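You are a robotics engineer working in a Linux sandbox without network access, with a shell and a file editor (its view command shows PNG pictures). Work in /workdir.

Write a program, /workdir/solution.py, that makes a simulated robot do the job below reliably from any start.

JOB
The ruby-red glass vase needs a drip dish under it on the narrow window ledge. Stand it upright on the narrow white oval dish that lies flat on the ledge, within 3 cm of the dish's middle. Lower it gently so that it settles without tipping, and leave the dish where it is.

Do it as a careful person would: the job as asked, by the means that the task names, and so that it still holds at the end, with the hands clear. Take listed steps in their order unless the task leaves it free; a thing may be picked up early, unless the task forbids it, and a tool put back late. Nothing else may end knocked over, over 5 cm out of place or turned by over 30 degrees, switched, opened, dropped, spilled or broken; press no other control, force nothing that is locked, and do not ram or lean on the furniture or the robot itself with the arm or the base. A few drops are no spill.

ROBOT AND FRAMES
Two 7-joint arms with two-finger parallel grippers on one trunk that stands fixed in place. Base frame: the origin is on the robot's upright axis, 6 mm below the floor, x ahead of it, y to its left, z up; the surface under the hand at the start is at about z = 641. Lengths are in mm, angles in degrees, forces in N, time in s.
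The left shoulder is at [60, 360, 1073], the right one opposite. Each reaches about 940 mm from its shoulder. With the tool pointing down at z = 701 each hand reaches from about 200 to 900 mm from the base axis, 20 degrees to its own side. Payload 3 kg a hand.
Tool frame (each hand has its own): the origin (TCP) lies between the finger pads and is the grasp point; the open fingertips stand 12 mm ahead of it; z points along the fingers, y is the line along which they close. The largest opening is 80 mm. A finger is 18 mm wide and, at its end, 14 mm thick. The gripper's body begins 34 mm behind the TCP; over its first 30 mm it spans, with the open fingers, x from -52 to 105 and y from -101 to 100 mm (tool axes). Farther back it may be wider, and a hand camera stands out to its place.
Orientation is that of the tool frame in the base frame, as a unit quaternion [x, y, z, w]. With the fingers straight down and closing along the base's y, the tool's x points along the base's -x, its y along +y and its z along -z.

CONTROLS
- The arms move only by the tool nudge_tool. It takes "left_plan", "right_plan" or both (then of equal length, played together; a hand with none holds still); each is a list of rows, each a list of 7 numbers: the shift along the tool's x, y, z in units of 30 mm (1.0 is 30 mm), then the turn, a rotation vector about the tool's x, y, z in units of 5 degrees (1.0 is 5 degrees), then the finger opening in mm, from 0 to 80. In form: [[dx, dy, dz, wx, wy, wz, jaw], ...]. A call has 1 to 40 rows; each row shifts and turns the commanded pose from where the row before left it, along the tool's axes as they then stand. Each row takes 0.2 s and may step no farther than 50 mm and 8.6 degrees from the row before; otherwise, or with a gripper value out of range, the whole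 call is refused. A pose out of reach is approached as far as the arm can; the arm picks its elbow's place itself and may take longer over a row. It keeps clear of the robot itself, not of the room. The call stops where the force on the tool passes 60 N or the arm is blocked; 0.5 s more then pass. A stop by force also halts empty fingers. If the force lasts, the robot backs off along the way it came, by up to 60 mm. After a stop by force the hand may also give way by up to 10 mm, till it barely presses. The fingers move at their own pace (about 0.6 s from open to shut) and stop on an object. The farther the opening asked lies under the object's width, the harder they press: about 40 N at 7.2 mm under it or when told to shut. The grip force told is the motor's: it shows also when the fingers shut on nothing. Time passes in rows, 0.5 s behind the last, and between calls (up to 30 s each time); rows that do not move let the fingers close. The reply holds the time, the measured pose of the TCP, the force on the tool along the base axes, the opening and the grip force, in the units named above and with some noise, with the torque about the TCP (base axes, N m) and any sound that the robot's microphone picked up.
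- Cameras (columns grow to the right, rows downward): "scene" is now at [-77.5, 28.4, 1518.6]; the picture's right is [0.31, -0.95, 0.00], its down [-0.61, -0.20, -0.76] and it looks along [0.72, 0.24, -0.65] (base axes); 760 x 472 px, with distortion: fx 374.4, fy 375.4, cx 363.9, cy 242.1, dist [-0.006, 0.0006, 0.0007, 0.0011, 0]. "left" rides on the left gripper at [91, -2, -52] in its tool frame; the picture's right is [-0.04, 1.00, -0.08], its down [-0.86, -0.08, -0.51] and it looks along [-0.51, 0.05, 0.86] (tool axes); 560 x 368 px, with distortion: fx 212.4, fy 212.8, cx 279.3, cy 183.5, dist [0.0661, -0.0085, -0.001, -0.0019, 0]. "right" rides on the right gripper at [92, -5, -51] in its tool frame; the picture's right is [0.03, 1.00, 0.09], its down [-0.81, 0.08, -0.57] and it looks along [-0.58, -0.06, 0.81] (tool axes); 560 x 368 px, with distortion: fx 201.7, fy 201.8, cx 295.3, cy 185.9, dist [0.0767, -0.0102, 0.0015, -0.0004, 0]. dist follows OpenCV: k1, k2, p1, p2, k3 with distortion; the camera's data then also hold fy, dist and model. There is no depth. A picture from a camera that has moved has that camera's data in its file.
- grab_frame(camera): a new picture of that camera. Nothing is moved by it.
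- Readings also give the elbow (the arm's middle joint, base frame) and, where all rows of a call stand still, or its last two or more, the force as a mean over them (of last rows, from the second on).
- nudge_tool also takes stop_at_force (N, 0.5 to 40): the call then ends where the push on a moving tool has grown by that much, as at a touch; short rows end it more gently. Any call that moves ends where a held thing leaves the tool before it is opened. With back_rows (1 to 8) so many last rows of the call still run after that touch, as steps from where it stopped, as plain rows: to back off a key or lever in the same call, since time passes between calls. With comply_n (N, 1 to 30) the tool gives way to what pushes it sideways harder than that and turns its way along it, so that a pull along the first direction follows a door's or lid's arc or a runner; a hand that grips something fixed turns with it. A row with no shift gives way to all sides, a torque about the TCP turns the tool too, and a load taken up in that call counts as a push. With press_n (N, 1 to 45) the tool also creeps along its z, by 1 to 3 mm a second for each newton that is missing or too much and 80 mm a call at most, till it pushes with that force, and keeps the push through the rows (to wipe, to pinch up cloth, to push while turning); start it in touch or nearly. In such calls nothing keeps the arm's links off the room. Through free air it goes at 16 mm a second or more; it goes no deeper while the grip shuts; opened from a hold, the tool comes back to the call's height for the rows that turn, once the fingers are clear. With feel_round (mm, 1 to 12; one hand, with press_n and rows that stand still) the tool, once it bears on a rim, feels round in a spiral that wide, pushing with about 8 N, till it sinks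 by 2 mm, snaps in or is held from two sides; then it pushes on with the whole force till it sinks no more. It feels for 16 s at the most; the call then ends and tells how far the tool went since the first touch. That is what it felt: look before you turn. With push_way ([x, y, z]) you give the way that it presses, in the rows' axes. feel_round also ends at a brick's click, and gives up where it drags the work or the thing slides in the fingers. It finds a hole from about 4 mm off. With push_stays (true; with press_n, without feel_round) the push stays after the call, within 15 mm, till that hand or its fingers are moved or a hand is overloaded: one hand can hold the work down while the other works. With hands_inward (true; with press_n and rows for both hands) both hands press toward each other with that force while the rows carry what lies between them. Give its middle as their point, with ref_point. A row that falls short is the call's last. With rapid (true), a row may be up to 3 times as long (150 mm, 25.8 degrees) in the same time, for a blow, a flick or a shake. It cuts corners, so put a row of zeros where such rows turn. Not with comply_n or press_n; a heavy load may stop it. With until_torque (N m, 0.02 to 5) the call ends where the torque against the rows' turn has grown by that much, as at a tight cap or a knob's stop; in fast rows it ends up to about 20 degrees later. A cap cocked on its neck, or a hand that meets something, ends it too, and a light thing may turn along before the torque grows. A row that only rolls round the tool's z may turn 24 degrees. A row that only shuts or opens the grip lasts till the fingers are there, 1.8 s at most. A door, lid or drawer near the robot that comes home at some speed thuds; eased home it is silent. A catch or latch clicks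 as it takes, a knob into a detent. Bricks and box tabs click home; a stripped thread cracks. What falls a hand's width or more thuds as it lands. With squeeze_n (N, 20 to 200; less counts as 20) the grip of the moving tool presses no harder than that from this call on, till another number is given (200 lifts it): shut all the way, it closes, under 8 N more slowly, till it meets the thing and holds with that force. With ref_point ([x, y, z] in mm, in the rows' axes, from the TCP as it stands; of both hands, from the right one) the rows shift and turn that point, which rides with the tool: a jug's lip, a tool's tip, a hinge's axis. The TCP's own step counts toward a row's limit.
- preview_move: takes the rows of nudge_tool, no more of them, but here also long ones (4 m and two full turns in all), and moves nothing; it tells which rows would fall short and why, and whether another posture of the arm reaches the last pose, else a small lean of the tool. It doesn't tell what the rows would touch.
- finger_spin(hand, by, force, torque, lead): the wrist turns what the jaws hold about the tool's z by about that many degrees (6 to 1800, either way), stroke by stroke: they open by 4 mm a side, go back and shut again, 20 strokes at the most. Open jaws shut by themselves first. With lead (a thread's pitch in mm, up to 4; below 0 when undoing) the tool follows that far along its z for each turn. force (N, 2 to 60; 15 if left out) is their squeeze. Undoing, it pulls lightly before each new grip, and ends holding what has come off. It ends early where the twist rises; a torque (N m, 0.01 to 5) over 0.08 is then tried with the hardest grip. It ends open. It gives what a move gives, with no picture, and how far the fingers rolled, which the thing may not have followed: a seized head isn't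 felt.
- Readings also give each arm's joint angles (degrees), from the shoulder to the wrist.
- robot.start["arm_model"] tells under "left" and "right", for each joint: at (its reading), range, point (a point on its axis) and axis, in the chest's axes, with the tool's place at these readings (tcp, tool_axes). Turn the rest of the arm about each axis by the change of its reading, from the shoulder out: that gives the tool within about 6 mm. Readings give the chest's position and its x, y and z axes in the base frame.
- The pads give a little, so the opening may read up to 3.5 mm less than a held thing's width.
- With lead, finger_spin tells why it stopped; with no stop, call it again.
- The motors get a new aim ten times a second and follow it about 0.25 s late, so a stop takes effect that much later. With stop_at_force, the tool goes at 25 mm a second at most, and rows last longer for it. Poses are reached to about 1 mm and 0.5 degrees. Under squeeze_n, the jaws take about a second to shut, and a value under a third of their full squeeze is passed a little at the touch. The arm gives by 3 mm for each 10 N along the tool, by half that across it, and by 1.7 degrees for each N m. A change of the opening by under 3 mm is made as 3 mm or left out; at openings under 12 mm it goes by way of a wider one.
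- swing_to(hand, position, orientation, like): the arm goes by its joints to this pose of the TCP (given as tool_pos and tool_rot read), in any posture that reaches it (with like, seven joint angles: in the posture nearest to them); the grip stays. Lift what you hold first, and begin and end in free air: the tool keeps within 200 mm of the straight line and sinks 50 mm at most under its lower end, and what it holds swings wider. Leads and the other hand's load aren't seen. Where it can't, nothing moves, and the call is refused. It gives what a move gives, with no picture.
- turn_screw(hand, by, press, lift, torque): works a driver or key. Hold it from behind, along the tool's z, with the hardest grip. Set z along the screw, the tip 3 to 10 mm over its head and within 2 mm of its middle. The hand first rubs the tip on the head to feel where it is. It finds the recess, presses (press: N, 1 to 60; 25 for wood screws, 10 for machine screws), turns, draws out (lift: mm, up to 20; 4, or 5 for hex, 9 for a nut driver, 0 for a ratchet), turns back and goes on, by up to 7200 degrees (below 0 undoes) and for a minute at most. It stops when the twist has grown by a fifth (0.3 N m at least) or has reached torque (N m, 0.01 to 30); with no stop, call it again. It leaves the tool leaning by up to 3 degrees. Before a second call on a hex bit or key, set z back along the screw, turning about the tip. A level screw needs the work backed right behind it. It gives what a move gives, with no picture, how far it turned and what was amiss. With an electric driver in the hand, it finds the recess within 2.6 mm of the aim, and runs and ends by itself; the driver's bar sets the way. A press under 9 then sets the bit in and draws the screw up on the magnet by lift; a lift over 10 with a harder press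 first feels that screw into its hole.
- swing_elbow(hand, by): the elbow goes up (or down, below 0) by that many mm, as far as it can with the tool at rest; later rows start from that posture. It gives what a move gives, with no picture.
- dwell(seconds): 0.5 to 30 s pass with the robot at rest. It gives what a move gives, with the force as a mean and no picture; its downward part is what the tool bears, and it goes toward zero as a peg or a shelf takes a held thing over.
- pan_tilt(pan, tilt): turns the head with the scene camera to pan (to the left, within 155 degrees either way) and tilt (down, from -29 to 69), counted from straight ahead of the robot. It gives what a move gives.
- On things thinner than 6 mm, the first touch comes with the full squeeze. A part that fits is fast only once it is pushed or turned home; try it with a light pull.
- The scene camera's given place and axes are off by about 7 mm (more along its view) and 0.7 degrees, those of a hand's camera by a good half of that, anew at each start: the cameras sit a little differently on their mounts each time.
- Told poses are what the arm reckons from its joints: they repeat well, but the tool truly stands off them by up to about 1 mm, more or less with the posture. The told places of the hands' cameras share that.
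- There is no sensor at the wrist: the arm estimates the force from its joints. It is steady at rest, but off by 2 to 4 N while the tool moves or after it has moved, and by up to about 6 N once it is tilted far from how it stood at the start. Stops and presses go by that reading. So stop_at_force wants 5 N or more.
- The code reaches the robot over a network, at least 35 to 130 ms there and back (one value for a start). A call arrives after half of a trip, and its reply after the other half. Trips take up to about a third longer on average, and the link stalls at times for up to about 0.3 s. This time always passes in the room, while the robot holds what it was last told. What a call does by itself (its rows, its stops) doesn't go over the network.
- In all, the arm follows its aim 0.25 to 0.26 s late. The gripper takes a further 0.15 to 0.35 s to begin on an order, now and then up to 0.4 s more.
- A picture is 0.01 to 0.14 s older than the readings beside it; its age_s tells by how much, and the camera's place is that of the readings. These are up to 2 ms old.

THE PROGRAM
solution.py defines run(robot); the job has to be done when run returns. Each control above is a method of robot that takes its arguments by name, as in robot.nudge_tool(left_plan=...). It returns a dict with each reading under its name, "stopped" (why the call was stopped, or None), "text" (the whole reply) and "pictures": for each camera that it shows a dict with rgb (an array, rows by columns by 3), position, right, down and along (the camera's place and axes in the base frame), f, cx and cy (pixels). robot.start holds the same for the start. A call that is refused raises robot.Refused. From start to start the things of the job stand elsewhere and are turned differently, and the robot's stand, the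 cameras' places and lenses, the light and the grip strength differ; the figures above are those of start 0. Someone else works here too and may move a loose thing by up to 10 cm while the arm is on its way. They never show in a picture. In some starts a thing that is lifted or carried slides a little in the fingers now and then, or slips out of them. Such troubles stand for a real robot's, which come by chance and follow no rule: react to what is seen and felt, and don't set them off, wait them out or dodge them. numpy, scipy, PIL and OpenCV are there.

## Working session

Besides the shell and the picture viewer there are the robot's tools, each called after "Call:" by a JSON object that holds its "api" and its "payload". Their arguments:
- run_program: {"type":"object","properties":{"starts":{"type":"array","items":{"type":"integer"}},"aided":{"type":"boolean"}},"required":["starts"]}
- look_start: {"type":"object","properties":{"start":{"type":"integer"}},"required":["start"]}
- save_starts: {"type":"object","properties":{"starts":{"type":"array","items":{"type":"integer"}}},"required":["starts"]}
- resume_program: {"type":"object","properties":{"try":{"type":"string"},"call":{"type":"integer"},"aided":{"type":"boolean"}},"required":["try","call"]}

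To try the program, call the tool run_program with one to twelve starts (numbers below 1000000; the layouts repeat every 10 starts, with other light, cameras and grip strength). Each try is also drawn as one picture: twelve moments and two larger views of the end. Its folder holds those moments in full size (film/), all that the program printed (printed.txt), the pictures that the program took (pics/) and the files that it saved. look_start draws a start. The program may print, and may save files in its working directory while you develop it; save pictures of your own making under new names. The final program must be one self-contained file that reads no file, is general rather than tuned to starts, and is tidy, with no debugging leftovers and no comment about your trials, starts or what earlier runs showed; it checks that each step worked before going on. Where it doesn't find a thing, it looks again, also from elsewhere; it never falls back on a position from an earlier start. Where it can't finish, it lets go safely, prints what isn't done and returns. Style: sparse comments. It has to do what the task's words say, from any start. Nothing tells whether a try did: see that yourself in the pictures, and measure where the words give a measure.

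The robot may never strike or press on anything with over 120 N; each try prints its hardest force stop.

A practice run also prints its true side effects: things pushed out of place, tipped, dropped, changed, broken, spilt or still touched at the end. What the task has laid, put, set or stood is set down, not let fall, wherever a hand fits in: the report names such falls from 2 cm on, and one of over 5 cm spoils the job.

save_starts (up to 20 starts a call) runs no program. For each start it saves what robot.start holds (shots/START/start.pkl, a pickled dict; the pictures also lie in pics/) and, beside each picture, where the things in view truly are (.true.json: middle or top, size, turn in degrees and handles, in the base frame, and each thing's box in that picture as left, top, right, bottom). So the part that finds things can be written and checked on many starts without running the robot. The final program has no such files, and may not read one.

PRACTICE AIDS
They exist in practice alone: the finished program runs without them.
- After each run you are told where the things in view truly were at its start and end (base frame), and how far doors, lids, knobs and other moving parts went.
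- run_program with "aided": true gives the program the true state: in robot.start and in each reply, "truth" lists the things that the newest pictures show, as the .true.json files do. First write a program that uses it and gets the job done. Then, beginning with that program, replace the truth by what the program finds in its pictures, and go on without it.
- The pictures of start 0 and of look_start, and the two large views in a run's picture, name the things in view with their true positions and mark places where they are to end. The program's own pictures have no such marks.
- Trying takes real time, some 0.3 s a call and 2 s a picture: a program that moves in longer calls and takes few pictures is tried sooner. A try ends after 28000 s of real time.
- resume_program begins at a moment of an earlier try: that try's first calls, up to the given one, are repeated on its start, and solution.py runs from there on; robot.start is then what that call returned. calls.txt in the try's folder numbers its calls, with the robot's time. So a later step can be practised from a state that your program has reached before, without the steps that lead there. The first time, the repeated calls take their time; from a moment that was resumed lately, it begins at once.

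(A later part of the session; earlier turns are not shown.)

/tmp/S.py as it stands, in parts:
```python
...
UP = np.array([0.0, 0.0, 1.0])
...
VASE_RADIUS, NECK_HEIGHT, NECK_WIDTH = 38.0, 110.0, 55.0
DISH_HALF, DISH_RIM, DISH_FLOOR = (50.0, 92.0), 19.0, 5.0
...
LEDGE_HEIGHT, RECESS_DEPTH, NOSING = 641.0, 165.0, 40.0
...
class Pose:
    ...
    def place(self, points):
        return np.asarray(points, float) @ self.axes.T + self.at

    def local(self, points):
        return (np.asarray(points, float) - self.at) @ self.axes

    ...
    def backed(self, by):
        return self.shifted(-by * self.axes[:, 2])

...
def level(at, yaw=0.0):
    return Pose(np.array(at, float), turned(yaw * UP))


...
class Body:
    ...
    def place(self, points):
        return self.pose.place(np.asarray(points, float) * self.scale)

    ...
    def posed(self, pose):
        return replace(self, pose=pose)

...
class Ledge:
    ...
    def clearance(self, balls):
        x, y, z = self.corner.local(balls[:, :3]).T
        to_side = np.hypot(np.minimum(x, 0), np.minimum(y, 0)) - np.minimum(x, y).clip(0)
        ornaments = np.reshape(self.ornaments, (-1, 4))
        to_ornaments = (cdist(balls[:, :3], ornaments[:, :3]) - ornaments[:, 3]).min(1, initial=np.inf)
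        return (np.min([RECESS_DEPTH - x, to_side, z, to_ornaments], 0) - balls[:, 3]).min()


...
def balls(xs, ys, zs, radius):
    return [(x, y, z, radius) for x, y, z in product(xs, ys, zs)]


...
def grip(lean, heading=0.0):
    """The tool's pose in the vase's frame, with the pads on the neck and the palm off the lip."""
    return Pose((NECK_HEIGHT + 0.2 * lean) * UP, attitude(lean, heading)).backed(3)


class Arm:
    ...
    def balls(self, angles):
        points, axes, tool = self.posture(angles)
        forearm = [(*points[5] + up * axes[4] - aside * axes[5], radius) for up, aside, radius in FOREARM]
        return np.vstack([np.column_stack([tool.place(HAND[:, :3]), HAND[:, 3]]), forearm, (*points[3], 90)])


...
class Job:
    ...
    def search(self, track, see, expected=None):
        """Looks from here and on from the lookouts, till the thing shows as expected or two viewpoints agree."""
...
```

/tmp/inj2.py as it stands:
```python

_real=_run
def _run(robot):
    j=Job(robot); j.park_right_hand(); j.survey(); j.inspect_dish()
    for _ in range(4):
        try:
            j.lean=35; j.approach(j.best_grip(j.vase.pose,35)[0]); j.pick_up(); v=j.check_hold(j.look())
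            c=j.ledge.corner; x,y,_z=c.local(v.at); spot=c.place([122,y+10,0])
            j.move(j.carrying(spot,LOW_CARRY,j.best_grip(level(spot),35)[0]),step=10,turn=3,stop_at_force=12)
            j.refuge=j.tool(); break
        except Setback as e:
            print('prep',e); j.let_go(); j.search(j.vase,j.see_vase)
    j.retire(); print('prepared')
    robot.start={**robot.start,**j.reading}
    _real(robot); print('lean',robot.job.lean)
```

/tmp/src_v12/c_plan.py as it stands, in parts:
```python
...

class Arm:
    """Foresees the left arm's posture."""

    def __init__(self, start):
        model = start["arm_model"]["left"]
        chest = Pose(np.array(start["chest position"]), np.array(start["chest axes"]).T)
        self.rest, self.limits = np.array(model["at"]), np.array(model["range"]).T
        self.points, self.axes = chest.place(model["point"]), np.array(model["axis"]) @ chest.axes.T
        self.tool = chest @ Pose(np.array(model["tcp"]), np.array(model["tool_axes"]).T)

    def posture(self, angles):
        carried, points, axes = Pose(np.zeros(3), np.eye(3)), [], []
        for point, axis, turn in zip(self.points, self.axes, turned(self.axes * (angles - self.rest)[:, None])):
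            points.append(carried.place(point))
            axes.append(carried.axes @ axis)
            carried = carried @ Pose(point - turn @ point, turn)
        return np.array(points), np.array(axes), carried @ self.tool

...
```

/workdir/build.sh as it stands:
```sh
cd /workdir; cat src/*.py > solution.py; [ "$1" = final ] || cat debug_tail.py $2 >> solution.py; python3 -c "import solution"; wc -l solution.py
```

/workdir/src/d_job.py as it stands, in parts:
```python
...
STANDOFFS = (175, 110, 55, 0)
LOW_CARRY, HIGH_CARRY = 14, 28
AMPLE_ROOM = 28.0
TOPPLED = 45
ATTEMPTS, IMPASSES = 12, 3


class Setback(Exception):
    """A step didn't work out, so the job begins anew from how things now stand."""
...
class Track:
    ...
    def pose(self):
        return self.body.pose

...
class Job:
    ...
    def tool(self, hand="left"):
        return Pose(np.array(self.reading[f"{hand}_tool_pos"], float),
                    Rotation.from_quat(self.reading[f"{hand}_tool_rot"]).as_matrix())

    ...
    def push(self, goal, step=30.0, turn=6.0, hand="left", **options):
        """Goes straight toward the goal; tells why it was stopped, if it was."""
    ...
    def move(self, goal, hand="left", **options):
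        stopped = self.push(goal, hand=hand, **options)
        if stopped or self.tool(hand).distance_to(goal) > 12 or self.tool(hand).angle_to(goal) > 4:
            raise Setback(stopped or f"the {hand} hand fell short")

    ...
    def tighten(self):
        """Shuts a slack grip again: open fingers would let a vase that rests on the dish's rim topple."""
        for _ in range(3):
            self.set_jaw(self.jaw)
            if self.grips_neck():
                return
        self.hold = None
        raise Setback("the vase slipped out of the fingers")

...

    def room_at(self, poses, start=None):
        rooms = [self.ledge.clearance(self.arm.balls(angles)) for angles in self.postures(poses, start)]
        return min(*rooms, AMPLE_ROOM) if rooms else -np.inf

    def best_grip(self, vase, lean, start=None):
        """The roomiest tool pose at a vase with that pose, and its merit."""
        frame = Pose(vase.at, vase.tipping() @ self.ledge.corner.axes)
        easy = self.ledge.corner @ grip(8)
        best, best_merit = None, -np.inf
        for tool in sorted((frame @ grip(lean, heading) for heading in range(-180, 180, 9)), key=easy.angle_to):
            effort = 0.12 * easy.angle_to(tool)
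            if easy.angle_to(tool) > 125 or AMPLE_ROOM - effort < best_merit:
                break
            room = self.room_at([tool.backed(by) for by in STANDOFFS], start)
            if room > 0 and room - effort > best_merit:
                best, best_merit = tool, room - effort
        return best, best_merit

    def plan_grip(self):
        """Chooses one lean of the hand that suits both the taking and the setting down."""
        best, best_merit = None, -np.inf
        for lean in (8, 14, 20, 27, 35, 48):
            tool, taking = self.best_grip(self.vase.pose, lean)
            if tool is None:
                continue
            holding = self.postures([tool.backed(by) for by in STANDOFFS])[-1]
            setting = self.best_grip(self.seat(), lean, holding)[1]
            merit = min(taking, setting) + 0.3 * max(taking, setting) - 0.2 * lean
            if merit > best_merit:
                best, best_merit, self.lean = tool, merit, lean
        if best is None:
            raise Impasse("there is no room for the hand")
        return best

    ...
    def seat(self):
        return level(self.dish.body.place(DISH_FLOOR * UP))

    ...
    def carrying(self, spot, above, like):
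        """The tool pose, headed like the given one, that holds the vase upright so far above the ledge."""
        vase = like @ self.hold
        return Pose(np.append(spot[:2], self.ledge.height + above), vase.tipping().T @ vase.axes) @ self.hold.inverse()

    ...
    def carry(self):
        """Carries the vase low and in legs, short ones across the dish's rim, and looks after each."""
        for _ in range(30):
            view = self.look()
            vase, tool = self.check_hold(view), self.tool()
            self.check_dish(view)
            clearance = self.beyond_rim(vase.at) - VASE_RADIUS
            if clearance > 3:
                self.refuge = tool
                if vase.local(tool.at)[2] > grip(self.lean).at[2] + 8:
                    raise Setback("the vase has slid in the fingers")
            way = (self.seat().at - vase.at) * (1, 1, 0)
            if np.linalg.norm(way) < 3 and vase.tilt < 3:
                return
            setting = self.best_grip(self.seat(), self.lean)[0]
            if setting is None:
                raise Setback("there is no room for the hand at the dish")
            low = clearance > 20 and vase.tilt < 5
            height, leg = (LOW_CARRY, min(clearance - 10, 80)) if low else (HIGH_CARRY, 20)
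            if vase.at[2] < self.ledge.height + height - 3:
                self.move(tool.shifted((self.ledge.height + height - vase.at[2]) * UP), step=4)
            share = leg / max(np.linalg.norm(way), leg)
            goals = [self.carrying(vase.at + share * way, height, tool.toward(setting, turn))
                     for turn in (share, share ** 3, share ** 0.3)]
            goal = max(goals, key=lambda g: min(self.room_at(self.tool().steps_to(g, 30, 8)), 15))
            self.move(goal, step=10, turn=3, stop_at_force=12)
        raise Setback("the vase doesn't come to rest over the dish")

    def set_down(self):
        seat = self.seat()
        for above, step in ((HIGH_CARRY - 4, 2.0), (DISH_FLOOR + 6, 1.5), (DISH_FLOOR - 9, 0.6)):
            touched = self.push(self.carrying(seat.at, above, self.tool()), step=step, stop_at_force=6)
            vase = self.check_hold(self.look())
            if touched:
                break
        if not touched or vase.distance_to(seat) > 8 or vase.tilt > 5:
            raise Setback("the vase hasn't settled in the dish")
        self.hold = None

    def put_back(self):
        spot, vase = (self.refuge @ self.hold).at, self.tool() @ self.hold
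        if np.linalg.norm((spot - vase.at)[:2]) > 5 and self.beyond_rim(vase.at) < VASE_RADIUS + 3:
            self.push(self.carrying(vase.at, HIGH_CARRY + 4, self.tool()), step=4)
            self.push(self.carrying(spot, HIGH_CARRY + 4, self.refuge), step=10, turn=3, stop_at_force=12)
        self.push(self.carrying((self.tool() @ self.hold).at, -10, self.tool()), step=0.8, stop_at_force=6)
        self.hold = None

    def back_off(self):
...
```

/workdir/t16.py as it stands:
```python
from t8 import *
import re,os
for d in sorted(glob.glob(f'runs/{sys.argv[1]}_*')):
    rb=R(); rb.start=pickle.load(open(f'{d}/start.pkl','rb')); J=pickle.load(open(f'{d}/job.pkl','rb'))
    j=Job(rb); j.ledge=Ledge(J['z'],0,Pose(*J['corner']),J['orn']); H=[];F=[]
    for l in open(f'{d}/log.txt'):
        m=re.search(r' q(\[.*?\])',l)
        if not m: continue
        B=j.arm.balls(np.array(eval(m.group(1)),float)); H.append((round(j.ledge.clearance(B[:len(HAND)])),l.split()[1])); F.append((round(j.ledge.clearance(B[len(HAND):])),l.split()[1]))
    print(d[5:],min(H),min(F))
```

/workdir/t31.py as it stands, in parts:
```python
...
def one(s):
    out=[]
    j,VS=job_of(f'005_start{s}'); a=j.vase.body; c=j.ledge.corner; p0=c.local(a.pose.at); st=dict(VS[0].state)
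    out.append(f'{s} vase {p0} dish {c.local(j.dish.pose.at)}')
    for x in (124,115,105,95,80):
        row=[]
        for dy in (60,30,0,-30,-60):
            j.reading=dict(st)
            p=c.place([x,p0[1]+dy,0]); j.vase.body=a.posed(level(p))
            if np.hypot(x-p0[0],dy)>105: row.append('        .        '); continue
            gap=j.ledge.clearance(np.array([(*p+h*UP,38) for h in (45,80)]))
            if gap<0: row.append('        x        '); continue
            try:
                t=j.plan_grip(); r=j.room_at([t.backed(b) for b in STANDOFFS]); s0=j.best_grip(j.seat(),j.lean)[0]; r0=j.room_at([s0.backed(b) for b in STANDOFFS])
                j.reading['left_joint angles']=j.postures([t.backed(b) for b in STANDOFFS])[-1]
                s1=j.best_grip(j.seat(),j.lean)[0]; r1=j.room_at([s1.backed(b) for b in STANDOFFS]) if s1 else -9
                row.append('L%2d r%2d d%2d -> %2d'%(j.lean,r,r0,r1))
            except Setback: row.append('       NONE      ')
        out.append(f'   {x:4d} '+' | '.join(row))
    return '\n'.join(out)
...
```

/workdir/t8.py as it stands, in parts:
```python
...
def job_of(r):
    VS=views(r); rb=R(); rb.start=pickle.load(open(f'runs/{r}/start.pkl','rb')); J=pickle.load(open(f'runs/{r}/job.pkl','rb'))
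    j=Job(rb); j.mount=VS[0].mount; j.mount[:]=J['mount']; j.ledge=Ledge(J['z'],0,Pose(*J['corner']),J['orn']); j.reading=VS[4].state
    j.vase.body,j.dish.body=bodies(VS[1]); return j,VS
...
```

```bash
cd /workdir && python3 - <<'E'
import glob,re,numpy as np
for f in sorted(glob.glob('runs/0*/log.txt')):
    Q=[eval(m.group(1)) for l in open(f) if (m:=re.search(r' q(\[.*?\])',l))]
    if not Q: continue
    Q=np.array(Q); p=open(f.replace('log.txt','printed.txt')).read().strip().split('\n')
    print(f[5:-8],'q5',Q[:,4].min(),Q[:,4].max(),'q6',Q[:,5].min(),'stand_up' in open(f).read(),[x for x in p if 'one' in x][-1:][0][:9] if any('one' in x for x in p) else '')
E
```

```text
005_start30 q5 -35 5 q6 14 False Done: the
005_start31 q5 -53 4 q6 -9 False Done: the
005_start32 q5 -31 5 q6 12 False Done: the
005_start33 q5 -40 6 q6 11 False Done: the
005_start34 q5 -40 5 q6 12 False Done: the
005_start35 q5 -65 7 q6 5 False Done: the
005_start36 q5 -44 10 q6 4 False Done: the
005_start37 q5 -26 2 q6 23 False Done: the
005_start38 q5 -32 5 q6 19 False Done: the
005_start39 q5 -44 2 q6 28 False Done: the
006_start20 q5 -34 5 q6 14 False Done: the
006_start30 q5 -37 5 q6 14 False Done: the
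006_start35 q5 -44 7 q6 10 False Done: the
006_start41 q5 -35 9 q6 20 False Done: the
006_start49 q5 -44 8 q6 16 False Done: the
006_start7 q5 -31 4 q6 23 False Done: the
007_start50 q5 -36 5 q6 13 False Done: the
007_start51 q5 -56 15 q6 17 False Done: the
007_start52 q5 -36 10 q6 13 False Done: the
007_start53 q5 -40 7 q6 17 False Not done:
007_start54 q5 -71 5 q6 -25 False Done: the
007_start55 q5 -64 6 q6 14 False Done: the
007_start56 q5 -50 10 q6 11 False Not done:
007_start57 q5 -30 4 q6 26 False Done: the
007_start58 q5 -14 2 q6 16 False Done: the
007_start59 q5 -54 7 q6 13 False Done: the
008_start50 q5 -36 4 q6 15 False Done: the
008_start51 q5 -48 15 q6 26 False Not done:
008_start53 q5 -25 58 q6 26 False Not done:
008_start56 q5 -158 10 q6 11 True Done: the
008_start57 q5 -29 4 q6 27 False Not done:
008_start58 q5 -74 32 q6 20 False Not done:
008_start59 q5 -52 3 q6 18 False Not done:
009_start50 q5 -34 6 q6 15 False Done: the
009_start51 q5 -50 18 q6 21 False Done: the
009_start53 q5 -87 7 q6 17 True Not done:
009_start55 q5 -52 6 q6 5 False Done: the
009_start57 q5 -85 4 q6 27 True Not done:
009_start58 q5 -14 2 q6 20 False Done: the
009_start59 q5 -45 8 q6 30 False Done: the
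010_start50 q5 -125 4 q6 -33 True Done: the
010_start53 q5 -67 7 q6 -24 True Done: the
010_start56 q5 -48 10 q6 12 False Not done:
010_start57 q5 -56 4 q6 -2 True Done: the
013_start30 q5 -88 4 q6 0 False Done: the
013_start32 q5 -111 11 q6 7 False Done: the
013_start33 q5 -25 164 q6 -33 False 
013_start35 q5 -82 10 q6 17 False Done: the
013_start36 q5 -25 164 q6 -33 False 
013_start51 q5 -83 30 q6 20 False Done: the
```

```bash
cd /workdir && python3 - <<'E'
p='src/d_job.py'; s=open(p).read()
def rep(a,b):
    global s
    assert s.count(a)==1,a; s=s.replace(a,b)
rep('''TOPPLED = 45
''','''TOPPLED = 45
WRIST_ROLL = 90  # past this the wrist turns over, and straight moves may not bring it back
''')
rep('''    def room_at(self, poses, start=None):
        rooms = [self.ledge.clearance(self.arm.balls(angles)) for angles in self.postures(poses, start)]
        return min(*rooms, AMPLE_ROOM) if rooms else -np.inf
''','''    def room_at(self, poses, start=None, roll=180):
        postures = self.postures(poses, start)
        if not postures or any(abs(angles[4]) > roll for angles in postures):
            return -np.inf
        return min(AMPLE_ROOM, *(self.ledge.clearance(self.arm.balls(angles)) for angles in postures))
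''')
rep('''        easy = self.ledge.corner @ grip(8)
''','''        easy, roll = self.ledge.corner @ grip(8), WRIST_ROLL if vase.tilt < TOPPLED else 180
''')
rep('for by in STANDOFFS], start)','for by in STANDOFFS], start, roll)')
rep('''"""Chooses one lean of the hand that suits both the taking and the setting down."""''',
    '''"""Chooses a lean of the hand that suits the taking and, where one does both, the setting down."""''')
rep('setting = self.best_grip(self.seat(), lean, holding)[1]','setting = max(self.best_grip(self.seat(), lean, holding)[1], -10)')
rep('''            if setting is None:
                raise Setback("there is no room for the hand at the dish")
''','''            if setting is None:
                self.bring_forward(vase)
                raise Setback("with this grip there is no room for the hand at the dish")
''')
rep('''    def set_down(self):
''','''    def bring_forward(self, vase):
        """Takes the vase away from the window and the ornaments, to where a steeper grip fits."""
        corner = self.ledge.corner
        y, toward = corner.local([vase.at, self.seat().at])[:, 1]
        for along in (60, 30, 0):
            spot = corner.place([RECESS_DEPTH / 3, y + along * np.sign(toward - y), 0])
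            if min(map(self.beyond_rim, np.linspace(vase.at, spot, 8))) > VASE_RADIUS + 10:
                self.move(self.carrying(spot, LOW_CARRY, self.tool()), step=10, turn=3, stop_at_force=12)
                self.refuge = self.tool()
                return

    def set_down(self):
''')
rep('''        self.push(self.carrying((self.tool() @ self.hold).at, -10, self.tool()), step=0.8, stop_at_force=6)
        self.hold = None
''','''        for _ in range(3):
            self.push(self.carrying((self.tool() @ self.hold).at, -10, self.tool()), step=0.8, stop_at_force=6)
            if (self.tool() @ self.hold).at[2] < self.ledge.height + DISH_FLOOR + 2:
                break
        self.hold = None
''')
open(p,'w').write(s)
E
sed -i 's/s0=j.best_grip(j.seat(),j.lean)\[0\]; r0=j.room_at(\[s0.backed(b) for b in STANDOFFS\])/r0=j.postures([t.backed(b) for b in STANDOFFS])[-1][4]/' t31.py; OMP_NUM_THREADS=1 timeout 570 python3 t31.py
```

```text
30 vase [  80.25 -425.9     2.9 ] dish [  66.25 -219.09    3.06]
    124 L27 r18 d-71 -> 28 | L27 r18 d-68 -> 28 | L27 r18 d-64 -> 28 | L27 r18 d-61 -> 28 | L27 r18 d-58 -> 28
    115 L27 r27 d-74 -> 28 | L27 r27 d-70 -> 28 | L27 r27 d-66 -> 28 | L27 r27 d-63 -> 28 | L27 r27 d-59 -> 28
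    105 L20 r28 d-51 -> 28 | L20 r28 d-49 -> 28 | L20 r28 d-47 -> 28 | L20 r28 d-45 -> 28 | L20 r28 d-44 -> 28
     95 L14 r28 d-35 -> 28 | L14 r28 d-34 -> 28 | L14 r28 d-34 -> 28 | L14 r28 d-33 -> 28 | L14 r28 d-33 -> 28
     80 L 8 r28 d-24 -> 28 | L 8 r28 d-24 -> 28 | L 8 r28 d-24 -> 28 | L 8 r28 d-24 -> 28 | L 8 r28 d-24 -> 28
31 vase [  16.26 -585.01    1.41] dish [  85.12 -144.58    1.58]
    124         .         |         .         |         .         |         .         |         .        
    115         .         | L27 r23 d-41 -> 28 | L35 r14 d-40 -> 28 |         x         |         .        
    105         .         | L20 r25 d-30 -> 28 | L35 r22 d-42 -> 28 |         x         |         .        
     95 L14 r28 d-26 -> 28 | L14 r28 d-24 -> 28 | L14 r23 d-21 -> 28 |         x         |         x        
     80 L 8 r28 d-20 -> 28 | L 8 r28 d-19 -> 28 | L 8 r28 d-18 -> 28 |         x         |         x        
32 vase [  66.4  -405.11    1.62] dish [  81.29 -139.46    1.79]
    124 L20 r10 d-43 -> 28 | L20 r10 d-43 -> 28 | L27 r18 d-64 -> 28 | L27 r18 d-61 -> 28 | L27 r18 d-58 -> 28
    115 L20 r19 d-46 -> 28 | L20 r19 d-45 -> 28 | L20 r19 d-44 -> 28 | L20 r19 d-43 -> 28 | L27 r27 d-60 -> 28
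    105 L20 r28 d-48 -> 27 | L20 r28 d-47 -> 27 | L20 r28 d-46 -> 27 | L20 r28 d-44 -> 27 | L20 r28 d-43 -> 27
     95 L14 r28 d-33 -> 28 | L14 r28 d-33 -> 28 | L14 r28 d-33 -> 28 | L14 r28 d-32 -> 28 | L14 r28 d-32 -> 28
     80 L 8 r28 d-22 -> 28 | L 8 r28 d-23 -> 28 | L 8 r28 d-23 -> 28 | L 8 r28 d-23 -> 28 | L 8 r28 d-23 -> 28
33 vase [  41.31 -363.43    2.14] dish [  47.71 -165.96    2.3 ]
    124 L48 r28 d 0 -> 28 | L48 r28 d-16 -> 28 | L48 r28 d-37 -> 28 | L48 r28 d-23 -> 28 | L27 r18 d-70 -> 28
    115 L27 r27 d-87 -> 28 | L27 r27 d-83 -> 28 | L27 r27 d-79 -> 28 | L27 r27 d-75 -> 28 | L27 r27 d-72 -> 28
    105 L20 r28 d-58 -> 28 | L20 r28 d-57 -> 28 | L20 r28 d-55 -> 28 | L20 r28 d-54 -> 28 | L20 r28 d-52 -> 28
     95 L14 r28 d-39 -> 28 | L14 r28 d-39 -> 28 | L14 r28 d-39 -> 28 | L14 r28 d-39 -> 28 | L14 r28 d-39 -> 28
     80 L 8 r28 d-27 -> 28 | L 8 r28 d-27 -> 28 | L 8 r28 d-28 -> 28 | L 8 r28 d-28 -> 28 | L 8 r28 d-29 -> 28
34 vase [  99.84 -492.64    1.57] dish [  80.48 -229.76    1.74]
    124 L27 r18 d-51 -> 28 | L27 r18 d-49 -> 28 | L27 r18 d-47 -> 28 | L27 r18 d-45 -> 28 | L27 r14 d-40 -> 28
    115 L27 r27 d-53 -> 28 | L27 r27 d-51 -> 28 | L27 r27 d-49 -> 28 | L27 r27 d-46 -> 28 | L27 r23 d-41 -> 28
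    105 L20 r28 d-38 -> 28 | L20 r28 d-37 -> 28 | L20 r28 d-36 -> 28 | L20 r28 d-34 -> 28 | L20 r25 d-31 -> 28
     95 L14 r28 d-27 -> 28 | L14 r28 d-27 -> 28 | L14 r28 d-27 -> 28 | L14 r28 d-26 -> 28 | L14 r28 d-24 -> 28
     80 L 8 r28 d-19 -> 28 | L 8 r28 d-20 -> 28 | L 8 r28 d-20 -> 28 | L 8 r28 d-19 -> 28 | L 8 r28 d-18 -> 28
35 vase [ 110.52 -549.59    1.48] dish [ 62.46 -98.15   1.65]
    124 L20 r10 d-45 -> 24 | L20 r10 d-44 -> 23 | L27 r14 d-55 -> 25 | L20 r 3 d-35 -> 28 |         x        
    115 L20 r19 d-46 -> 23 | L20 r19 d-45 -> 23 | L27 r20 d-52 -> 28 | L14 r 6 d-29 -> 24 |         x        
    105 L14 r22 d-35 -> 24 | L14 r22 d-35 -> 24 | L14 r18 d-32 -> 24 | L 8 r 9 d-24 -> 20 |         x        
     95 L14 r28 d-36 -> 24 | L14 r28 d-36 -> 24 | L20 r22 d-34 -> 28 | L 8 r11 d-25 -> 20 |         x        
     80 L14 r28 d-38 -> 24 | L14 r28 d-37 -> 24 | L 8 r19 d-27 -> 20 | L 8 r 9 d-27 -> 20 | L 8 r 8 d-27 -> 20
36 vase [  48.08 -426.22    1.1 ] dish [  34.49 -192.17    1.27]
    124 L48 r28 d-6 -> 28 | L48 r28 d-15 -> 28 | L48 r28 d-28 -> 28 | L48 r28 d-32 -> 28 | L48 r22 d-47 -> 28
    115 L20 r19 d-65 -> 28 | L20 r19 d-62 -> 28 | L20 r19 d-59 -> 28 | L20 r19 d-56 -> 28 | L20 r19 d-54 -> 28
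    105 L20 r28 d-68 -> 28 | L20 r28 d-65 -> 28 | L20 r28 d-62 -> 28 | L20 r28 d-58 -> 28 | L20 r28 d-56 -> 28
     95 L14 r28 d-46 -> 28 | L14 r28 d-45 -> 28 | L14 r28 d-44 -> 28 | L14 r28 d-42 -> 28 | L14 r28 d-41 -> 28
     80 L 8 r28 d-30 -> 28 | L 8 r28 d-30 -> 28 | L 8 r28 d-30 -> 28 | L 8 r28 d-30 -> 28 | L 8 r28 d-30 -> 28
37 vase [  23.54 -452.05    1.77] dish [  43.54 -127.64    1.94]
    124         .         | L35 r28 d-55 -> 28 | L35 r28 d-52 -> 28 | L35 r28 d-49 -> 28 |         .        
    115         .         | L27 r28 d-38 -> 28 | L27 r27 d-37 -> 28 | L27 r27 d-35 -> 28 |         .        
    105 L20 r28 d-28 -> 27 | L20 r28 d-28 -> 27 | L20 r28 d-27 -> 27 | L20 r28 d-26 -> 27 | L27 r28 d-34 -> 28
     95 L 8 r25 d-14 -> 28 | L 8 r25 d-14 -> 28 | L 8 r25 d-14 -> 28 | L14 r28 d-20 -> 28 | L20 r28 d-23 -> 27
     80 L 8 r28 d-15 -> 28 | L 8 r28 d-15 -> 28 | L 8 r28 d-15 -> 28 | L 8 r28 d-15 -> 28 | L14 r28 d-18 -> 28
38 vase [   4.03 -469.09    2.17] dish [  54.29 -171.58    2.  ]
    124         .         |         .         |         .         |         .         |         .        
    115         .         |         .         |         .         |         .         |         .        
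    105         .         |         .         | L20 r28 d-35 -> 28 |         .         |         .        
     95         .         | L14 r28 d-26 -> 28 | L14 r28 d-26 -> 28 | L14 r28 d-26 -> 28 |         .        
     80 L 8 r28 d-19 -> 28 | L 8 r28 d-20 -> 28 | L 8 r28 d-20 -> 28 | L 8 r28 d-20 -> 28 | L 8 r28 d-20 -> 28
39 vase [ 112.83 -568.04    1.75] dish [  65.98 -355.44    1.92]
    124 L35 r28 d-65 -> 28 | L35 r22 d-60 -> 28 | L35 r15 d-52 -> 28 |        NONE       |         x        
    115 L27 r27 d-48 -> 28 | L35 r28 d-62 -> 28 | L27 r17 d-37 -> 28 |         x         |         x        
    105 L20 r28 d-35 -> 28 | L20 r25 d-32 -> 28 | L20 r20 d-28 -> 28 |         x         |         x        
     95 L14 r28 d-27 -> 28 | L14 r27 d-26 -> 28 | L20 r22 d-25 -> 28 | L48 r11 d-30 -> 28 |         x        
     80 L 8 r28 d-20 -> 28 | L 8 r28 d-20 -> 28 | L 8 r18 d-18 -> 28 | L48 r16 d 1 -> 28 |         x        
```

```bash
cd /workdir && python3 - <<'E'
p='src/d_job.py'; s=open(p).read()
def rep(a,b):
    global s
    assert s.count(a)==1,a; s=s.replace(a,b)
rep('''WRIST_ROLL = 90  # past this the wrist turns over, and straight moves may not bring it back
''','')
rep('def room_at(self, poses, start=None, roll=180):','def room_at(self, poses, start=None, any_wrist=True):')
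rep('if not postures or any(abs(angles[4]) > roll for angles in postures):','if not postures or (not any_wrist and any(map(wrist_turned_over, postures))):')
rep('easy, roll = self.ledge.corner @ grip(8), WRIST_ROLL if vase.tilt < TOPPLED else 180','easy = self.ledge.corner @ grip(8)')
rep('start, roll)','start, any_wrist=vase.tilt > TOPPLED)')
open(p,'w').write(s)
p='src/c_plan.py'; s=open(p).read()
rep('''class Arm:
''','''def wrist_turned_over(angles):
    """Straight moves may not bring the wrist back from such a posture."""
    return abs(angles[4]) > 90 or angles[5] < 0


class Arm:
''')
open(p,'w').write(s)
E
cat > t35.py <<'E'
from t8 import *
from multiprocessing import Pool
sys.path.insert(0,'/tmp'); import solution_v12 as O
def one(s):
    out=[]
    j,VS=job_of(f'005_start{s}'); a=j.vase.body; c=j.ledge.corner; p0=c.local(a.pose.at); j.reading=dict(VS[0].state)
    o=O.Job.__new__(O.Job); o.__dict__=j.__dict__
    out.append(f'{s} vase {p0} dish {c.local(j.dish.pose.at)}')
    for x in (124,95,60,25,-5):
        row=[]
        for dy in (50,0,-40,-70,-100):
            p=c.place([x,p0[1]+dy,0]); j.vase.body=a.posed(level(p))
            if np.hypot(x-p0[0],dy)>105: row.append('        .        '); continue
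            if j.ledge.clearance(np.array([(*p+h*UP,38) for h in (45,80)]))<0: row.append('        x        '); continue
            cell=[]
            for k in (o,j):
                try: t=k.plan_grip(); cell.append('L%2d r%2d'%(j.lean,j.room_at([t.backed(b) for b in STANDOFFS])))
                except (Setback,O.Setback): cell.append(' NONE  ')
            row.append(cell[0]+' '*10 if cell[0]==cell[1] else ' > '.join(cell))
        out.append(f'   {x:4d} '+' | '.join(row))
    return '\n'.join(out)
if __name__=='__main__':
    with Pool(2) as P: print('\n'.join(P.map(one,range(30,40))))
E
OMP_NUM_THREADS=1 timeout 570 python3 t35.py
```

```text
30 vase [  80.25 -425.9     2.9 ] dish [  66.25 -219.09    3.06]
    124 L35 r28 > L20 r10 | L35 r28 > L20 r10 | L35 r28 > L20 r10 | L35 r28 > L27 r18 |         .        
     95 L14 r28           | L14 r28           | L14 r28           | L14 r28           | L14 r28          
     60 L 8 r28           | L 8 r28           | L 8 r28           | L 8 r28           | L 8 r28          
     25 L 8 r28           | L 8 r28           | L 8 r28           | L 8 r28           |         .        
     -5 L 8 r28           | L 8 r28           | L 8 r28           |         .         |         .        
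31 vase [  16.26 -585.01    1.41] dish [  85.12 -144.58    1.58]
    124         .         |         .         |         .         |         .         |         .        
     95 L14 r28           | L14 r23           |         x         |         .         |         .        
     60 L 8 r28           | L 8 r28           | L20 r28           |         x         |         .        
     25 L 8 r28           | L 8 r28           | L 8 r28           | L20 r28           | L35 r15          
     -5 L 8 r28           | L 8 r28           | L 8 r28           | L20 r27           | L35 r26          
32 vase [  66.4  -405.11    1.62] dish [  81.29 -139.46    1.79]
    124 L35 r28 > L20 r10 | L35 r28 > L27 r18 | L35 r28 > L27 r18 | L35 r28 > L27 r18 |         .        
     95 L14 r28           | L14 r28           | L14 r28           | L14 r28           | L14 r28          
     60 L 8 r28           | L 8 r28           | L 8 r28           | L 8 r28           | L 8 r28          
     25 L 8 r28           | L 8 r28           | L 8 r28           | L 8 r28           |         .        
     -5 L 8 r28           | L 8 r28           | L 8 r28           | L 8 r28           |         .        
33 vase [  41.31 -363.43    2.14] dish [  47.71 -165.96    2.3 ]
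    124 L35 r28 > L20 r10 | L35 r28 > L20 r10 | L35 r28 > L20 r10 |         .         |         .        
     95 L14 r28           | L14 r28           | L14 r28           | L14 r28           |         .        
     60 L 8 r28           | L 8 r28           | L 8 r28           | L 8 r28           | L 8 r28          
     25 L 8 r28           | L 8 r28           | L 8 r28           | L 8 r28           | L 8 r28          
     -5 L 8 r28           | L 8 r28           | L 8 r28           | L 8 r28           |         .        
34 vase [  99.84 -492.64    1.57] dish [  80.48 -229.76    1.74]
    124 L35 r28 > L27 r18 | L35 r28 > L27 r18 | L35 r25 > L27 r18 | L35 r18 > L27 r13 | L35 r 0          
     95 L14 r28           | L14 r28           | L14 r28           | L14 r26           | L14 r17          
     60 L 8 r28           | L 8 r28           | L 8 r28           | L 8 r28           |         .        
     25 L 8 r28           | L 8 r28           | L 8 r28           | L 8 r27           |         .        
     -5         .         | L 8 r28           |         .         |         .         |         .        
35 vase [ 110.52 -549.59    1.48] dish [ 62.46 -98.15   1.65]
    124 L35 r28 > L20 r10 | L35 r15 > L27 r14 | L35 r 0 > L27 r 0 |         x         |         x        
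     95 L 8 r25 > L14 r28 | L 8 r22 > L20 r22 | L 8 r 9           |         x         |         x        
     60 L 8 r28 > L14 r28 | L 8 r25 > L20 r24 | L48 r25 > L27 r18 | L35 r 7 > L20 r 5 |         .        
     25 L 8 r28 > L14 r28 | L 8 r28 > L20 r28 | L35 r28 > L27 r28 |         .         |         .        
     -5         .         |         .         |         .         |         .         |         .        
36 vase [  48.08 -426.22    1.1 ] dish [  34.49 -192.17    1.27]
    124 L35 r28 > L20 r10 | L35 r28 > L20 r10 | L35 r28 > L20 r10 | L35 r28 > L20 r10 |         .        
     95 L14 r28 > L 8 r25 | L14 r28 > L 8 r25 | L14 r28 > L 8 r25 | L14 r28 > L 8 r25 |         .        
     60 L 8 r28           | L 8 r28           | L 8 r28           | L 8 r28           | L 8 r28          
     25 L 8 r28           | L 8 r28           | L 8 r28           | L 8 r28           | L 8 r28          
     -5 L 8 r28           | L 8 r28           | L 8 r28           | L 8 r28           |         .        
37 vase [  23.54 -452.05    1.77] dish [  43.54 -127.64    1.94]
    124         .         | L35 r28           |         .         |         .         |         .        
     95 L 8 r25           | L 8 r25           | L14 r28           | L20 r28 > L27 r28 |         .        
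     60 L 8 r28           | L 8 r28           | L 8 r28           | L14 r28           |         .        
     25 L 8 r28           | L 8 r28           | L 8 r28           | L 8 r28           | L 8 r28          
     -5 L 8 r28           | L 8 r28           | L 8 r28           | L 8 r28           | L 8 r28          
38 vase [   4.03 -469.09    2.17] dish [  54.29 -171.58    2.  ]
    124         .         |         .         |         .         |         .         |         .        
     95 L14 r28           | L14 r28           | L14 r28           |         .         |         .        
     60 L 8 r28           | L 8 r28           | L 8 r28           | L 8 r28           |         .        
     25 L 8 r28           | L 8 r28           | L 8 r28           | L 8 r28           | L 8 r28          
     -5 L 8 r28           | L 8 r28           | L 8 r28           | L 8 r28           | L 8 r28          
39 vase [ 112.83 -568.04    1.75] dish [  65.98 -355.44    1.92]
    124 L35 r28           | L35 r15           |         x         |         x         |         x        
     95 L14 r28           | L20 r22           |         x         |         x         |         x        
     60 L 8 r28           | L20 r27           | L48 r25 > L35 r21 |         x         |         .        
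     25 L 8 r28           | L 8 r28           | L27 r28           |         .         |         .        
     -5         .         |         .         |         .         |         .         |         .        
```

```bash
cd /workdir && sed -i 's/j.lean=35/j.lean=20/; s/,35)/,20)/g' /tmp/inj2.py && python3 - <<'E'
s=open('/tmp/inj2.py').read()
s=s.replace("    _real(robot);","""    if j.ledge.corner.local(j.dish.pose.at)[1] < -180:
        orig=Job.best_grip
        def once(self,vase,lean,start=None):
            if self.hold:
                Job.best_grip=orig; print('forced regrip'); return None,-np.inf
            return orig(self,vase,lean,start)
        Job.best_grip=once
    _real(robot);""")
open('/tmp/inj2.py','w').write(s)
E
bash build.sh dev /tmp/inj2.py
```

```text
1094 solution.py
```

Call:
{"api": "run_program", "payload": {"starts": [32,33,35,34,36,39], "aided": true}}

```text
start 32: the program ran to its end; ended at 163 s after 109 calls; force stops 0; side effects: none; picture: runs/014_start32/film.png
truly, at the start (base frame, mm): ruby vase middle [627.0, 34.0, 701.0], turned 128.0 degrees; sandwich dish middle [621.0, 300.0, 644.0], turned 175.0 degrees; yeast tab of the shopping reminder middle [505.0, 575.0, 1102.0], turned to 0.0 degrees (shut 0.0, open 150.0); carved candlestick middle [577.0, -301.0, 750.0], turned -176.0 degrees; show plate middle [687.0, -285.0, 725.0], turned -96.0 degrees; milk tab of the shopping reminder middle [496.0, 710.0, 1102.0], turned to 0.0 degrees (shut 0.0, open 150.0); plate easel middle [669.0, -283.0, 694.0], turned -96.0 degrees
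truly, at the end (base frame, mm): ruby vase middle [622.0, 300.0, 706.0], turned 156.0 degrees; sandwich dish middle [621.0, 300.0, 644.0], turned 175.0 degrees; hydrangea posy middle [681.0, -760.0, 747.0], turned -176.0 degrees; nectarine middle [341.0, -810.0, 631.0], turned 12.0 degrees; nectarine middle [272.0, -815.0, 631.0], turned 59.0 degrees; nectarine middle [347.0, -890.0, 676.0], turned -161.0 degrees; ramekin middle [609.0, -648.0, 654.0], turned -86.0 degrees; nectarine middle [277.0, -895.0, 676.0], turned 153.0 degrees
truly, parts that move: yeast tab of the shopping reminder turns from 0 (shut) to 150 (open) degrees: 0 at the start, 0 to 0 on the way, 0 at the end; milk tab of the shopping reminder turns from 0 (shut) to 150 (open) degrees: 0 at the start, 0 to 0 on the way, 0 at the end; radiator bleed knob turns from 0 (shut) to 90 (open) degrees: -0 at the start, -0 to -0 on the way, -0 at the end
prep the vase isn't where it was
prepared
Done: the vase stands upright, 1 mm from the dish's middle.
lean 20

start 33: the program ran to its end; ended at 150 s after 94 calls; force stops 0; side effects: none; picture: runs/014_start33/film.png
truly, at the start (base frame, mm): ruby vase middle [549.0, 15.0, 707.0], turned -180.0 degrees; sandwich dish middle [564.0, 212.0, 649.0], turned -20.0 degrees; sugar tab of the shopping reminder middle [515.0, 522.0, 1254.0], turned to 0.0 degrees (shut 0.0, open 150.0); carved candlestick middle [488.0, -357.0, 768.0], turned 178.0 degrees; soda tab of the shopping reminder middle [515.0, 522.0, 1291.0], turned to 0.0 degrees (shut 0.0, open 150.0); show plate middle [599.0, -353.0, 731.0], turned -102.0 degrees; soap tab of the shopping reminder middle [507.0, 489.0, 1327.0], turned to 150.0 degrees (shut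 0.0, open 150.0); plate easel middle [581.0, -349.0, 700.0], turned -102.0 degrees; salt tab of the shopping reminder middle [515.0, 522.0, 1364.0], turned to 0.0 degrees (shut 0.0, open 150.0)
truly, at the end (base frame, mm): ruby vase middle [565.0, 212.0, 712.0], turned -170.0 degrees; sandwich dish middle [565.0, 212.0, 649.0], turned -20.0 degrees; hydrangea posy middle [540.0, -824.0, 753.0], turned 178.0 degrees; cut glass vase middle [546.0, -654.0, 719.0], turned 138.0 degrees; carved candlestick middle [488.0, -357.0, 768.0], turned 178.0 degrees; ramekin middle [481.0, -705.0, 660.0], turned -92.0 degrees; posy vase middle [594.0, -524.0, 685.0], turned -153.0 degrees
truly, parts that move: sugar tab of the shopping reminder turns from 0 (shut) to 150 (open) degrees: 0 at the start, 0 to 0 on the way, 0 at the end; soda tab of the shopping reminder turns from 0 (shut) to 150 (open) degrees: 0 at the start, 0 to 0 on the way, 0 at the end; soap tab of the shopping reminder turns from 0 (shut) to 150 (open) degrees: 150 at the start, 150 to 150 on the way, 150 at the end; salt tab of the shopping reminder turns from 0 (shut) to 150 (open) degrees: 0 at the start, 0 to 0 on the way, 0 at the end; radiator bleed knob turns from 0 (shut) to 90 (open) degrees: -0 at the start, -0 to -0 on the way, -0 at the end
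prepared
Done: the vase stands upright, 0 mm from the dish's middle.
lean 20

start 35: the program ran to its end; ended at 210 s after 121 calls; force stops 0; side effects: none; picture: runs/014_start35/film.png
truly, at the start (base frame, mm): ruby vase middle [643.0, -125.0, 702.0], turned 125.0 degrees; sandwich dish middle [591.0, 326.0, 645.0], turned -36.0 degrees; carved candlestick middle [528.0, -252.0, 764.0], turned 178.0 degrees; show plate middle [642.0, -303.0, 726.0], turned -99.0 degrees; plate easel middle [624.0, -300.0, 695.0], turned -99.0 degrees; soda tab of the shopping reminder middle [511.0, 567.0, 1286.0], turned to 0.0 degrees (shut 0.0, open 150.0); soap tab of the shopping reminder middle [505.0, 533.0, 1323.0], turned to 150.0 degrees (shut 0.0, open 150.0); posy vase middle [666.0, -479.0, 680.0], turned -128.0 degrees; salt tab of the shopping reminder middle [511.0, 567.0, 1359.0], turned to 0.0 degrees (shut 0.0, open 150.0)
truly, at the end (base frame, mm): ruby vase middle [591.0, 325.0, 707.0], turned 171.0 degrees; sandwich dish middle [591.0, 325.0, 645.0], turned -36.0 degrees; hydrangea posy middle [608.0, -777.0, 748.0], turned -179.0 degrees; carved candlestick middle [528.0, -252.0, 764.0], turned 178.0 degrees; cut glass vase middle [596.0, -606.0, 714.0], turned 162.0 degrees; ramekin middle [543.0, -661.0, 656.0], turned -89.0 degrees; nectarine middle [265.0, -806.0, 639.0], turned 9.0 degrees; nectarine middle [266.0, -883.0, 682.0], turned -164.0 degrees
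truly, parts that move: soda tab of the shopping reminder turns from 0 (shut) to 150 (open) degrees: 0 at the start, 0 to 0 on the way, 0 at the end; soap tab of the shopping reminder turns from 0 (shut) to 150 (open) degrees: 150 at the start, 150 to 150 on the way, 150 at the end; salt tab of the shopping reminder turns from 0 (shut) to 150 (open) degrees: 0 at the start, 0 to 0 on the way, 0 at the end; radiator bleed knob turns from 0 (shut) to 90 (open) degrees: -0 at the start, -0 to -0 on the way, -0 at the end
prepared
Setback: with this grip there is no room for the hand at the dish.
Done: the vase stands upright, 1 mm from the dish's middle.
lean 14

start 34: the program ran to its end; ended at 224 s after 148 calls; force stops 0; side effects: none; picture: runs/014_start34/film.png
truly, at the start (base frame, mm): ruby vase middle [704.0, -51.0, 700.0], turned -165.0 degrees; sandwich dish middle [655.0, 208.0, 642.0], turned 38.0 degrees; hydrangea posy middle [749.0, -757.0, 746.0], turned -173.0 degrees; nectarine middle [411.0, -825.0, 623.0], turned 15.0 degrees; cut glass vase middle [728.0, -585.0, 712.0], turned -174.0 degrees; nectarine middle [420.0, -902.0, 667.0], turned -158.0 degrees; ramekin middle [709.0, -663.0, 653.0], turned -85.0 degrees; nectarine middle [452.0, -879.0, 623.0], turned -32.0 degrees; yeast tab of the shopping reminder middle [517.0, 570.0, 1101.0], turned to 0.0 degrees (shut 0.0, open 150.0); flower vase middle [756.0, -760.0, 685.0], turned -173.0 degrees; nectarine middle [424.0, -942.0, 623.0], turned -79.0 degrees; fruit dish middle [384.0, -887.0, 598.0], turned -173.0 degrees; posy vase middle [765.0, -471.0, 678.0], turned -176.0 degrees; carved candlestick middle [627.0, -284.0, 745.0], turned 175.0 degrees
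truly, at the end (base frame, mm): ruby vase middle [655.0, 208.0, 705.0], turned -159.0 degrees; sandwich dish middle [655.0, 208.0, 642.0], turned 38.0 degrees; nectarine middle [344.0, -832.0, 623.0], turned 62.0 degrees; nectarine middle [411.0, -825.0, 623.0], turned 15.0 degrees
truly, parts that move: yeast tab of the shopping reminder turns from 0 (shut) to 150 (open) degrees: 0 at the start, 0 to 0 on the way, 0 at the end; radiator bleed knob turns from 0 (shut) to 90 (open) degrees: -0 at the start, -0 to -0 on the way, -0 at the end
prep the vase isn't where it was
prepared
Setback: the vase has slid in the fingers.
forced regrip
Setback: with this grip there is no room for the hand at the dish.
Done: the vase stands upright, 0 mm from the dish's middle.
lean 8

start 36: the program ran to its end; ended at 213 s after 137 calls; force stops 0; side effects: none; picture: runs/014_start36/film.png
truly, at the start (base frame, mm): ruby vase middle [558.0, 55.0, 703.0], turned 70.0 degrees; sandwich dish middle [518.0, 286.0, 645.0], turned 12.0 degrees; carved candlestick middle [537.0, -258.0, 746.0], turned -174.0 degrees; show plate middle [646.0, -237.0, 727.0], turned -94.0 degrees; plate easel middle [628.0, -236.0, 696.0], turned -94.0 degrees; radiator bleed knob middle [403.0, 222.0, 478.0], turned to -0.0 degrees (shut 0.0, open 90.0)
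truly, at the end (base frame, mm): ruby vase middle [519.0, 286.0, 708.0], turned 72.0 degrees; sandwich dish middle [518.0, 286.0, 645.0], turned 12.0 degrees; hydrangea posy middle [660.0, -712.0, 749.0], turned -174.0 degrees; carved candlestick middle [537.0, -258.0, 746.0], turned -174.0 degrees; nectarine middle [323.0, -772.0, 641.0], turned 14.0 degrees; nectarine middle [332.0, -855.0, 687.0], turned -158.0 degrees; nectarine middle [251.0, -780.0, 641.0], turned 61.0 degrees; nectarine middle [260.0, -863.0, 687.0], turned 155.0 degrees; cut glass vase middle [650.0, -541.0, 715.0], turned 138.0 degrees; nectarine middle [367.0, -830.0, 641.0], turned -32.0 degrees; ramekin middle [602.0, -630.0, 656.0], turned -48.0 degrees; nectarine middle [294.0, -838.0, 641.0], turned 108.0 degrees
truly, parts that move: radiator bleed knob turns from 0 (shut) to 90 (open) degrees: -0 at the start, -0 to -0 on the way, -0 at the end
prepared
forced regrip
Setback: with this grip there is no room for the hand at the dish.
Setback: the vase has slid in the fingers.
Done: the vase stands upright, 1 mm from the dish's middle.
lean 8

start 39: the program ran to its end; ended at 174 s after 115 calls; force stops 0; side effects: none; picture: runs/014_start39/film.png
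truly, at the start (base frame, mm): ruby vase middle [637.0, -243.0, 702.0], turned 160.0 degrees; sandwich dish middle [592.0, -30.0, 645.0], turned -25.0 degrees; carved candlestick middle [519.0, -368.0, 749.0], turned 150.0 degrees; show plate middle [627.0, -402.0, 726.0], turned -100.0 degrees; plate easel middle [609.0, -398.0, 695.0], turned -100.0 degrees; posy vase middle [641.0, -578.0, 680.0], turned -134.0 degrees
truly, at the end (base frame, mm): ruby vase middle [592.0, -32.0, 707.0], turned 166.0 degrees; sandwich dish middle [592.0, -30.0, 645.0], turned -25.0 degrees; carved candlestick middle [519.0, -368.0, 749.0], turned 150.0 degrees; cut glass vase middle [593.0, -710.0, 714.0], turned 173.0 degrees; hydrangea posy middle [595.0, -868.0, 748.0], turned -148.0 degrees; posy vase middle [641.0, -578.0, 680.0], turned -134.0 degrees; ramekin middle [533.0, -779.0, 655.0], turned -125.0 degrees; show plate middle [627.0, -402.0, 726.0], turned -100.0 degrees
truly, parts that move: radiator bleed knob turns from 0 (shut) to 90 (open) degrees: -0 at the start, -0 to -0 on the way, -0 at the end
prepared
forced regrip
Setback: with this grip there is no room for the hand at the dish.
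Done: the vase stands upright, 2 mm from the dish's middle.
lean 8
```

```bash
cd /workdir && bash build.sh final && awk 'length>120' solution.py; grep -nE 'truth|open\(|pickle|DEBUG|_Spy' solution.py; python3 -m pyflakes solution.py 2>/dev/null; diff /tmp/solution_v12.py solution.py; python3 t16.py 014
```

```text
1035 solution.py
192,193c192,194
<         is_red = cv2.GaussianBlur((red - green) / (red + green + 0.1), (0, 0), 0.8) > 0.3
<         is_red = ndimage.binary_opening(is_red).astype(np.uint8)
---
>         redness = cv2.GaussianBlur((red - green) / (red + green + 0.1), (0, 0), 0.8)
>         vivid, dull = (ndimage.binary_opening(redness > least) for least in (0.4, 0.22))
>         is_red = ndimage.binary_propagation(vivid, mask=dull).astype(np.uint8)
530a532,536
> def wrist_turned_over(angles):
>     """Straight moves may not bring the wrist back from such a posture."""
>     return abs(angles[4]) > 90 or angles[5] < 0
> 
> 
684c690
<     def postures(self, poses):
---
>     def postures(self, poses, start=None):
686c692
<         postures = [np.array(self.reading["left_joint angles"])]
---
>         postures = [np.array(self.reading["left_joint angles"]) if start is None else start]
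693,695c699,703
<     def room_at(self, poses):
<         rooms = [self.ledge.clearance(self.arm.balls(angles)) for angles in self.postures(poses)]
<         return min(*rooms, AMPLE_ROOM) if rooms else -np.inf
---
>     def room_at(self, poses, start=None, any_wrist=True):
>         postures = self.postures(poses, start)
>         if not postures or (not any_wrist and any(map(wrist_turned_over, postures))):
>             return -np.inf
>         return min(AMPLE_ROOM, *(self.ledge.clearance(self.arm.balls(angles)) for angles in postures))
697c705
<     def best_grip(self, vase, lean):
---
>     def best_grip(self, vase, lean, start=None):
706c714
<             room = self.room_at([tool.backed(by) for by in STANDOFFS])
---
>             room = self.room_at([tool.backed(by) for by in STANDOFFS], start, any_wrist=vase.tilt > TOPPLED)
712c720
<         """Chooses one lean of the hand that suits both the taking and the setting down."""
---
>         """Chooses a lean of the hand that suits the taking and, where one does both, the setting down."""
716c724,727
<             setting = self.best_grip(self.seat(), lean)[1]
---
>             if tool is None:
>                 continue
>             holding = self.postures([tool.backed(by) for by in STANDOFFS])[-1]
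>             setting = max(self.best_grip(self.seat(), lean, holding)[1], -10)
917c928,929
<                 raise Setback("there is no room for the hand at the dish")
---
>                 self.bring_forward(vase)
>                 raise Setback("with this grip there is no room for the hand at the dish")
928a941,951
>     def bring_forward(self, vase):
>         """Takes the vase away from the window and the ornaments, to where a steeper grip fits."""
>         corner = self.ledge.corner
>         y, toward = corner.local([vase.at, self.seat().at])[:, 1]
>         for along in (60, 30, 0):
>             spot = corner.place([RECESS_DEPTH / 3, y + along * np.sign(toward - y), 0])
>             if min(map(self.beyond_rim, np.linspace(vase.at, spot, 8))) > VASE_RADIUS + 10:
>                 self.move(self.carrying(spot, LOW_CARRY, self.tool()), step=10, turn=3, stop_at_force=12)
>                 self.refuge = self.tool()
>                 return
> 
945c968,971
<         self.push(self.carrying((self.tool() @ self.hold).at, -10, self.tool()), step=0.8, stop_at_force=6)
---
>         for _ in range(3):
>             self.push(self.carrying((self.tool() @ self.hold).at, -10, self.tool()), step=0.8, stop_at_force=6)
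>             if (self.tool() @ self.hold).at[2] < self.ledge.height + DISH_FLOOR + 2:
>                 break
014_start32 (8, 'retire/let_go/put_back') (34, 'carry')
014_start33 (9, 'approach') (37, 'let_go/set_jaw')
014_start34 (7, 'retire/let_go/put_back') (88, 'retire/let_go/put_back')
014_start35 (8, '[653.4,') (35, 'inspect_dish')
014_start36 (2, 'approach') (59, 'approach')
014_start39 (11, 'approach') (100, '[640.6,')
```

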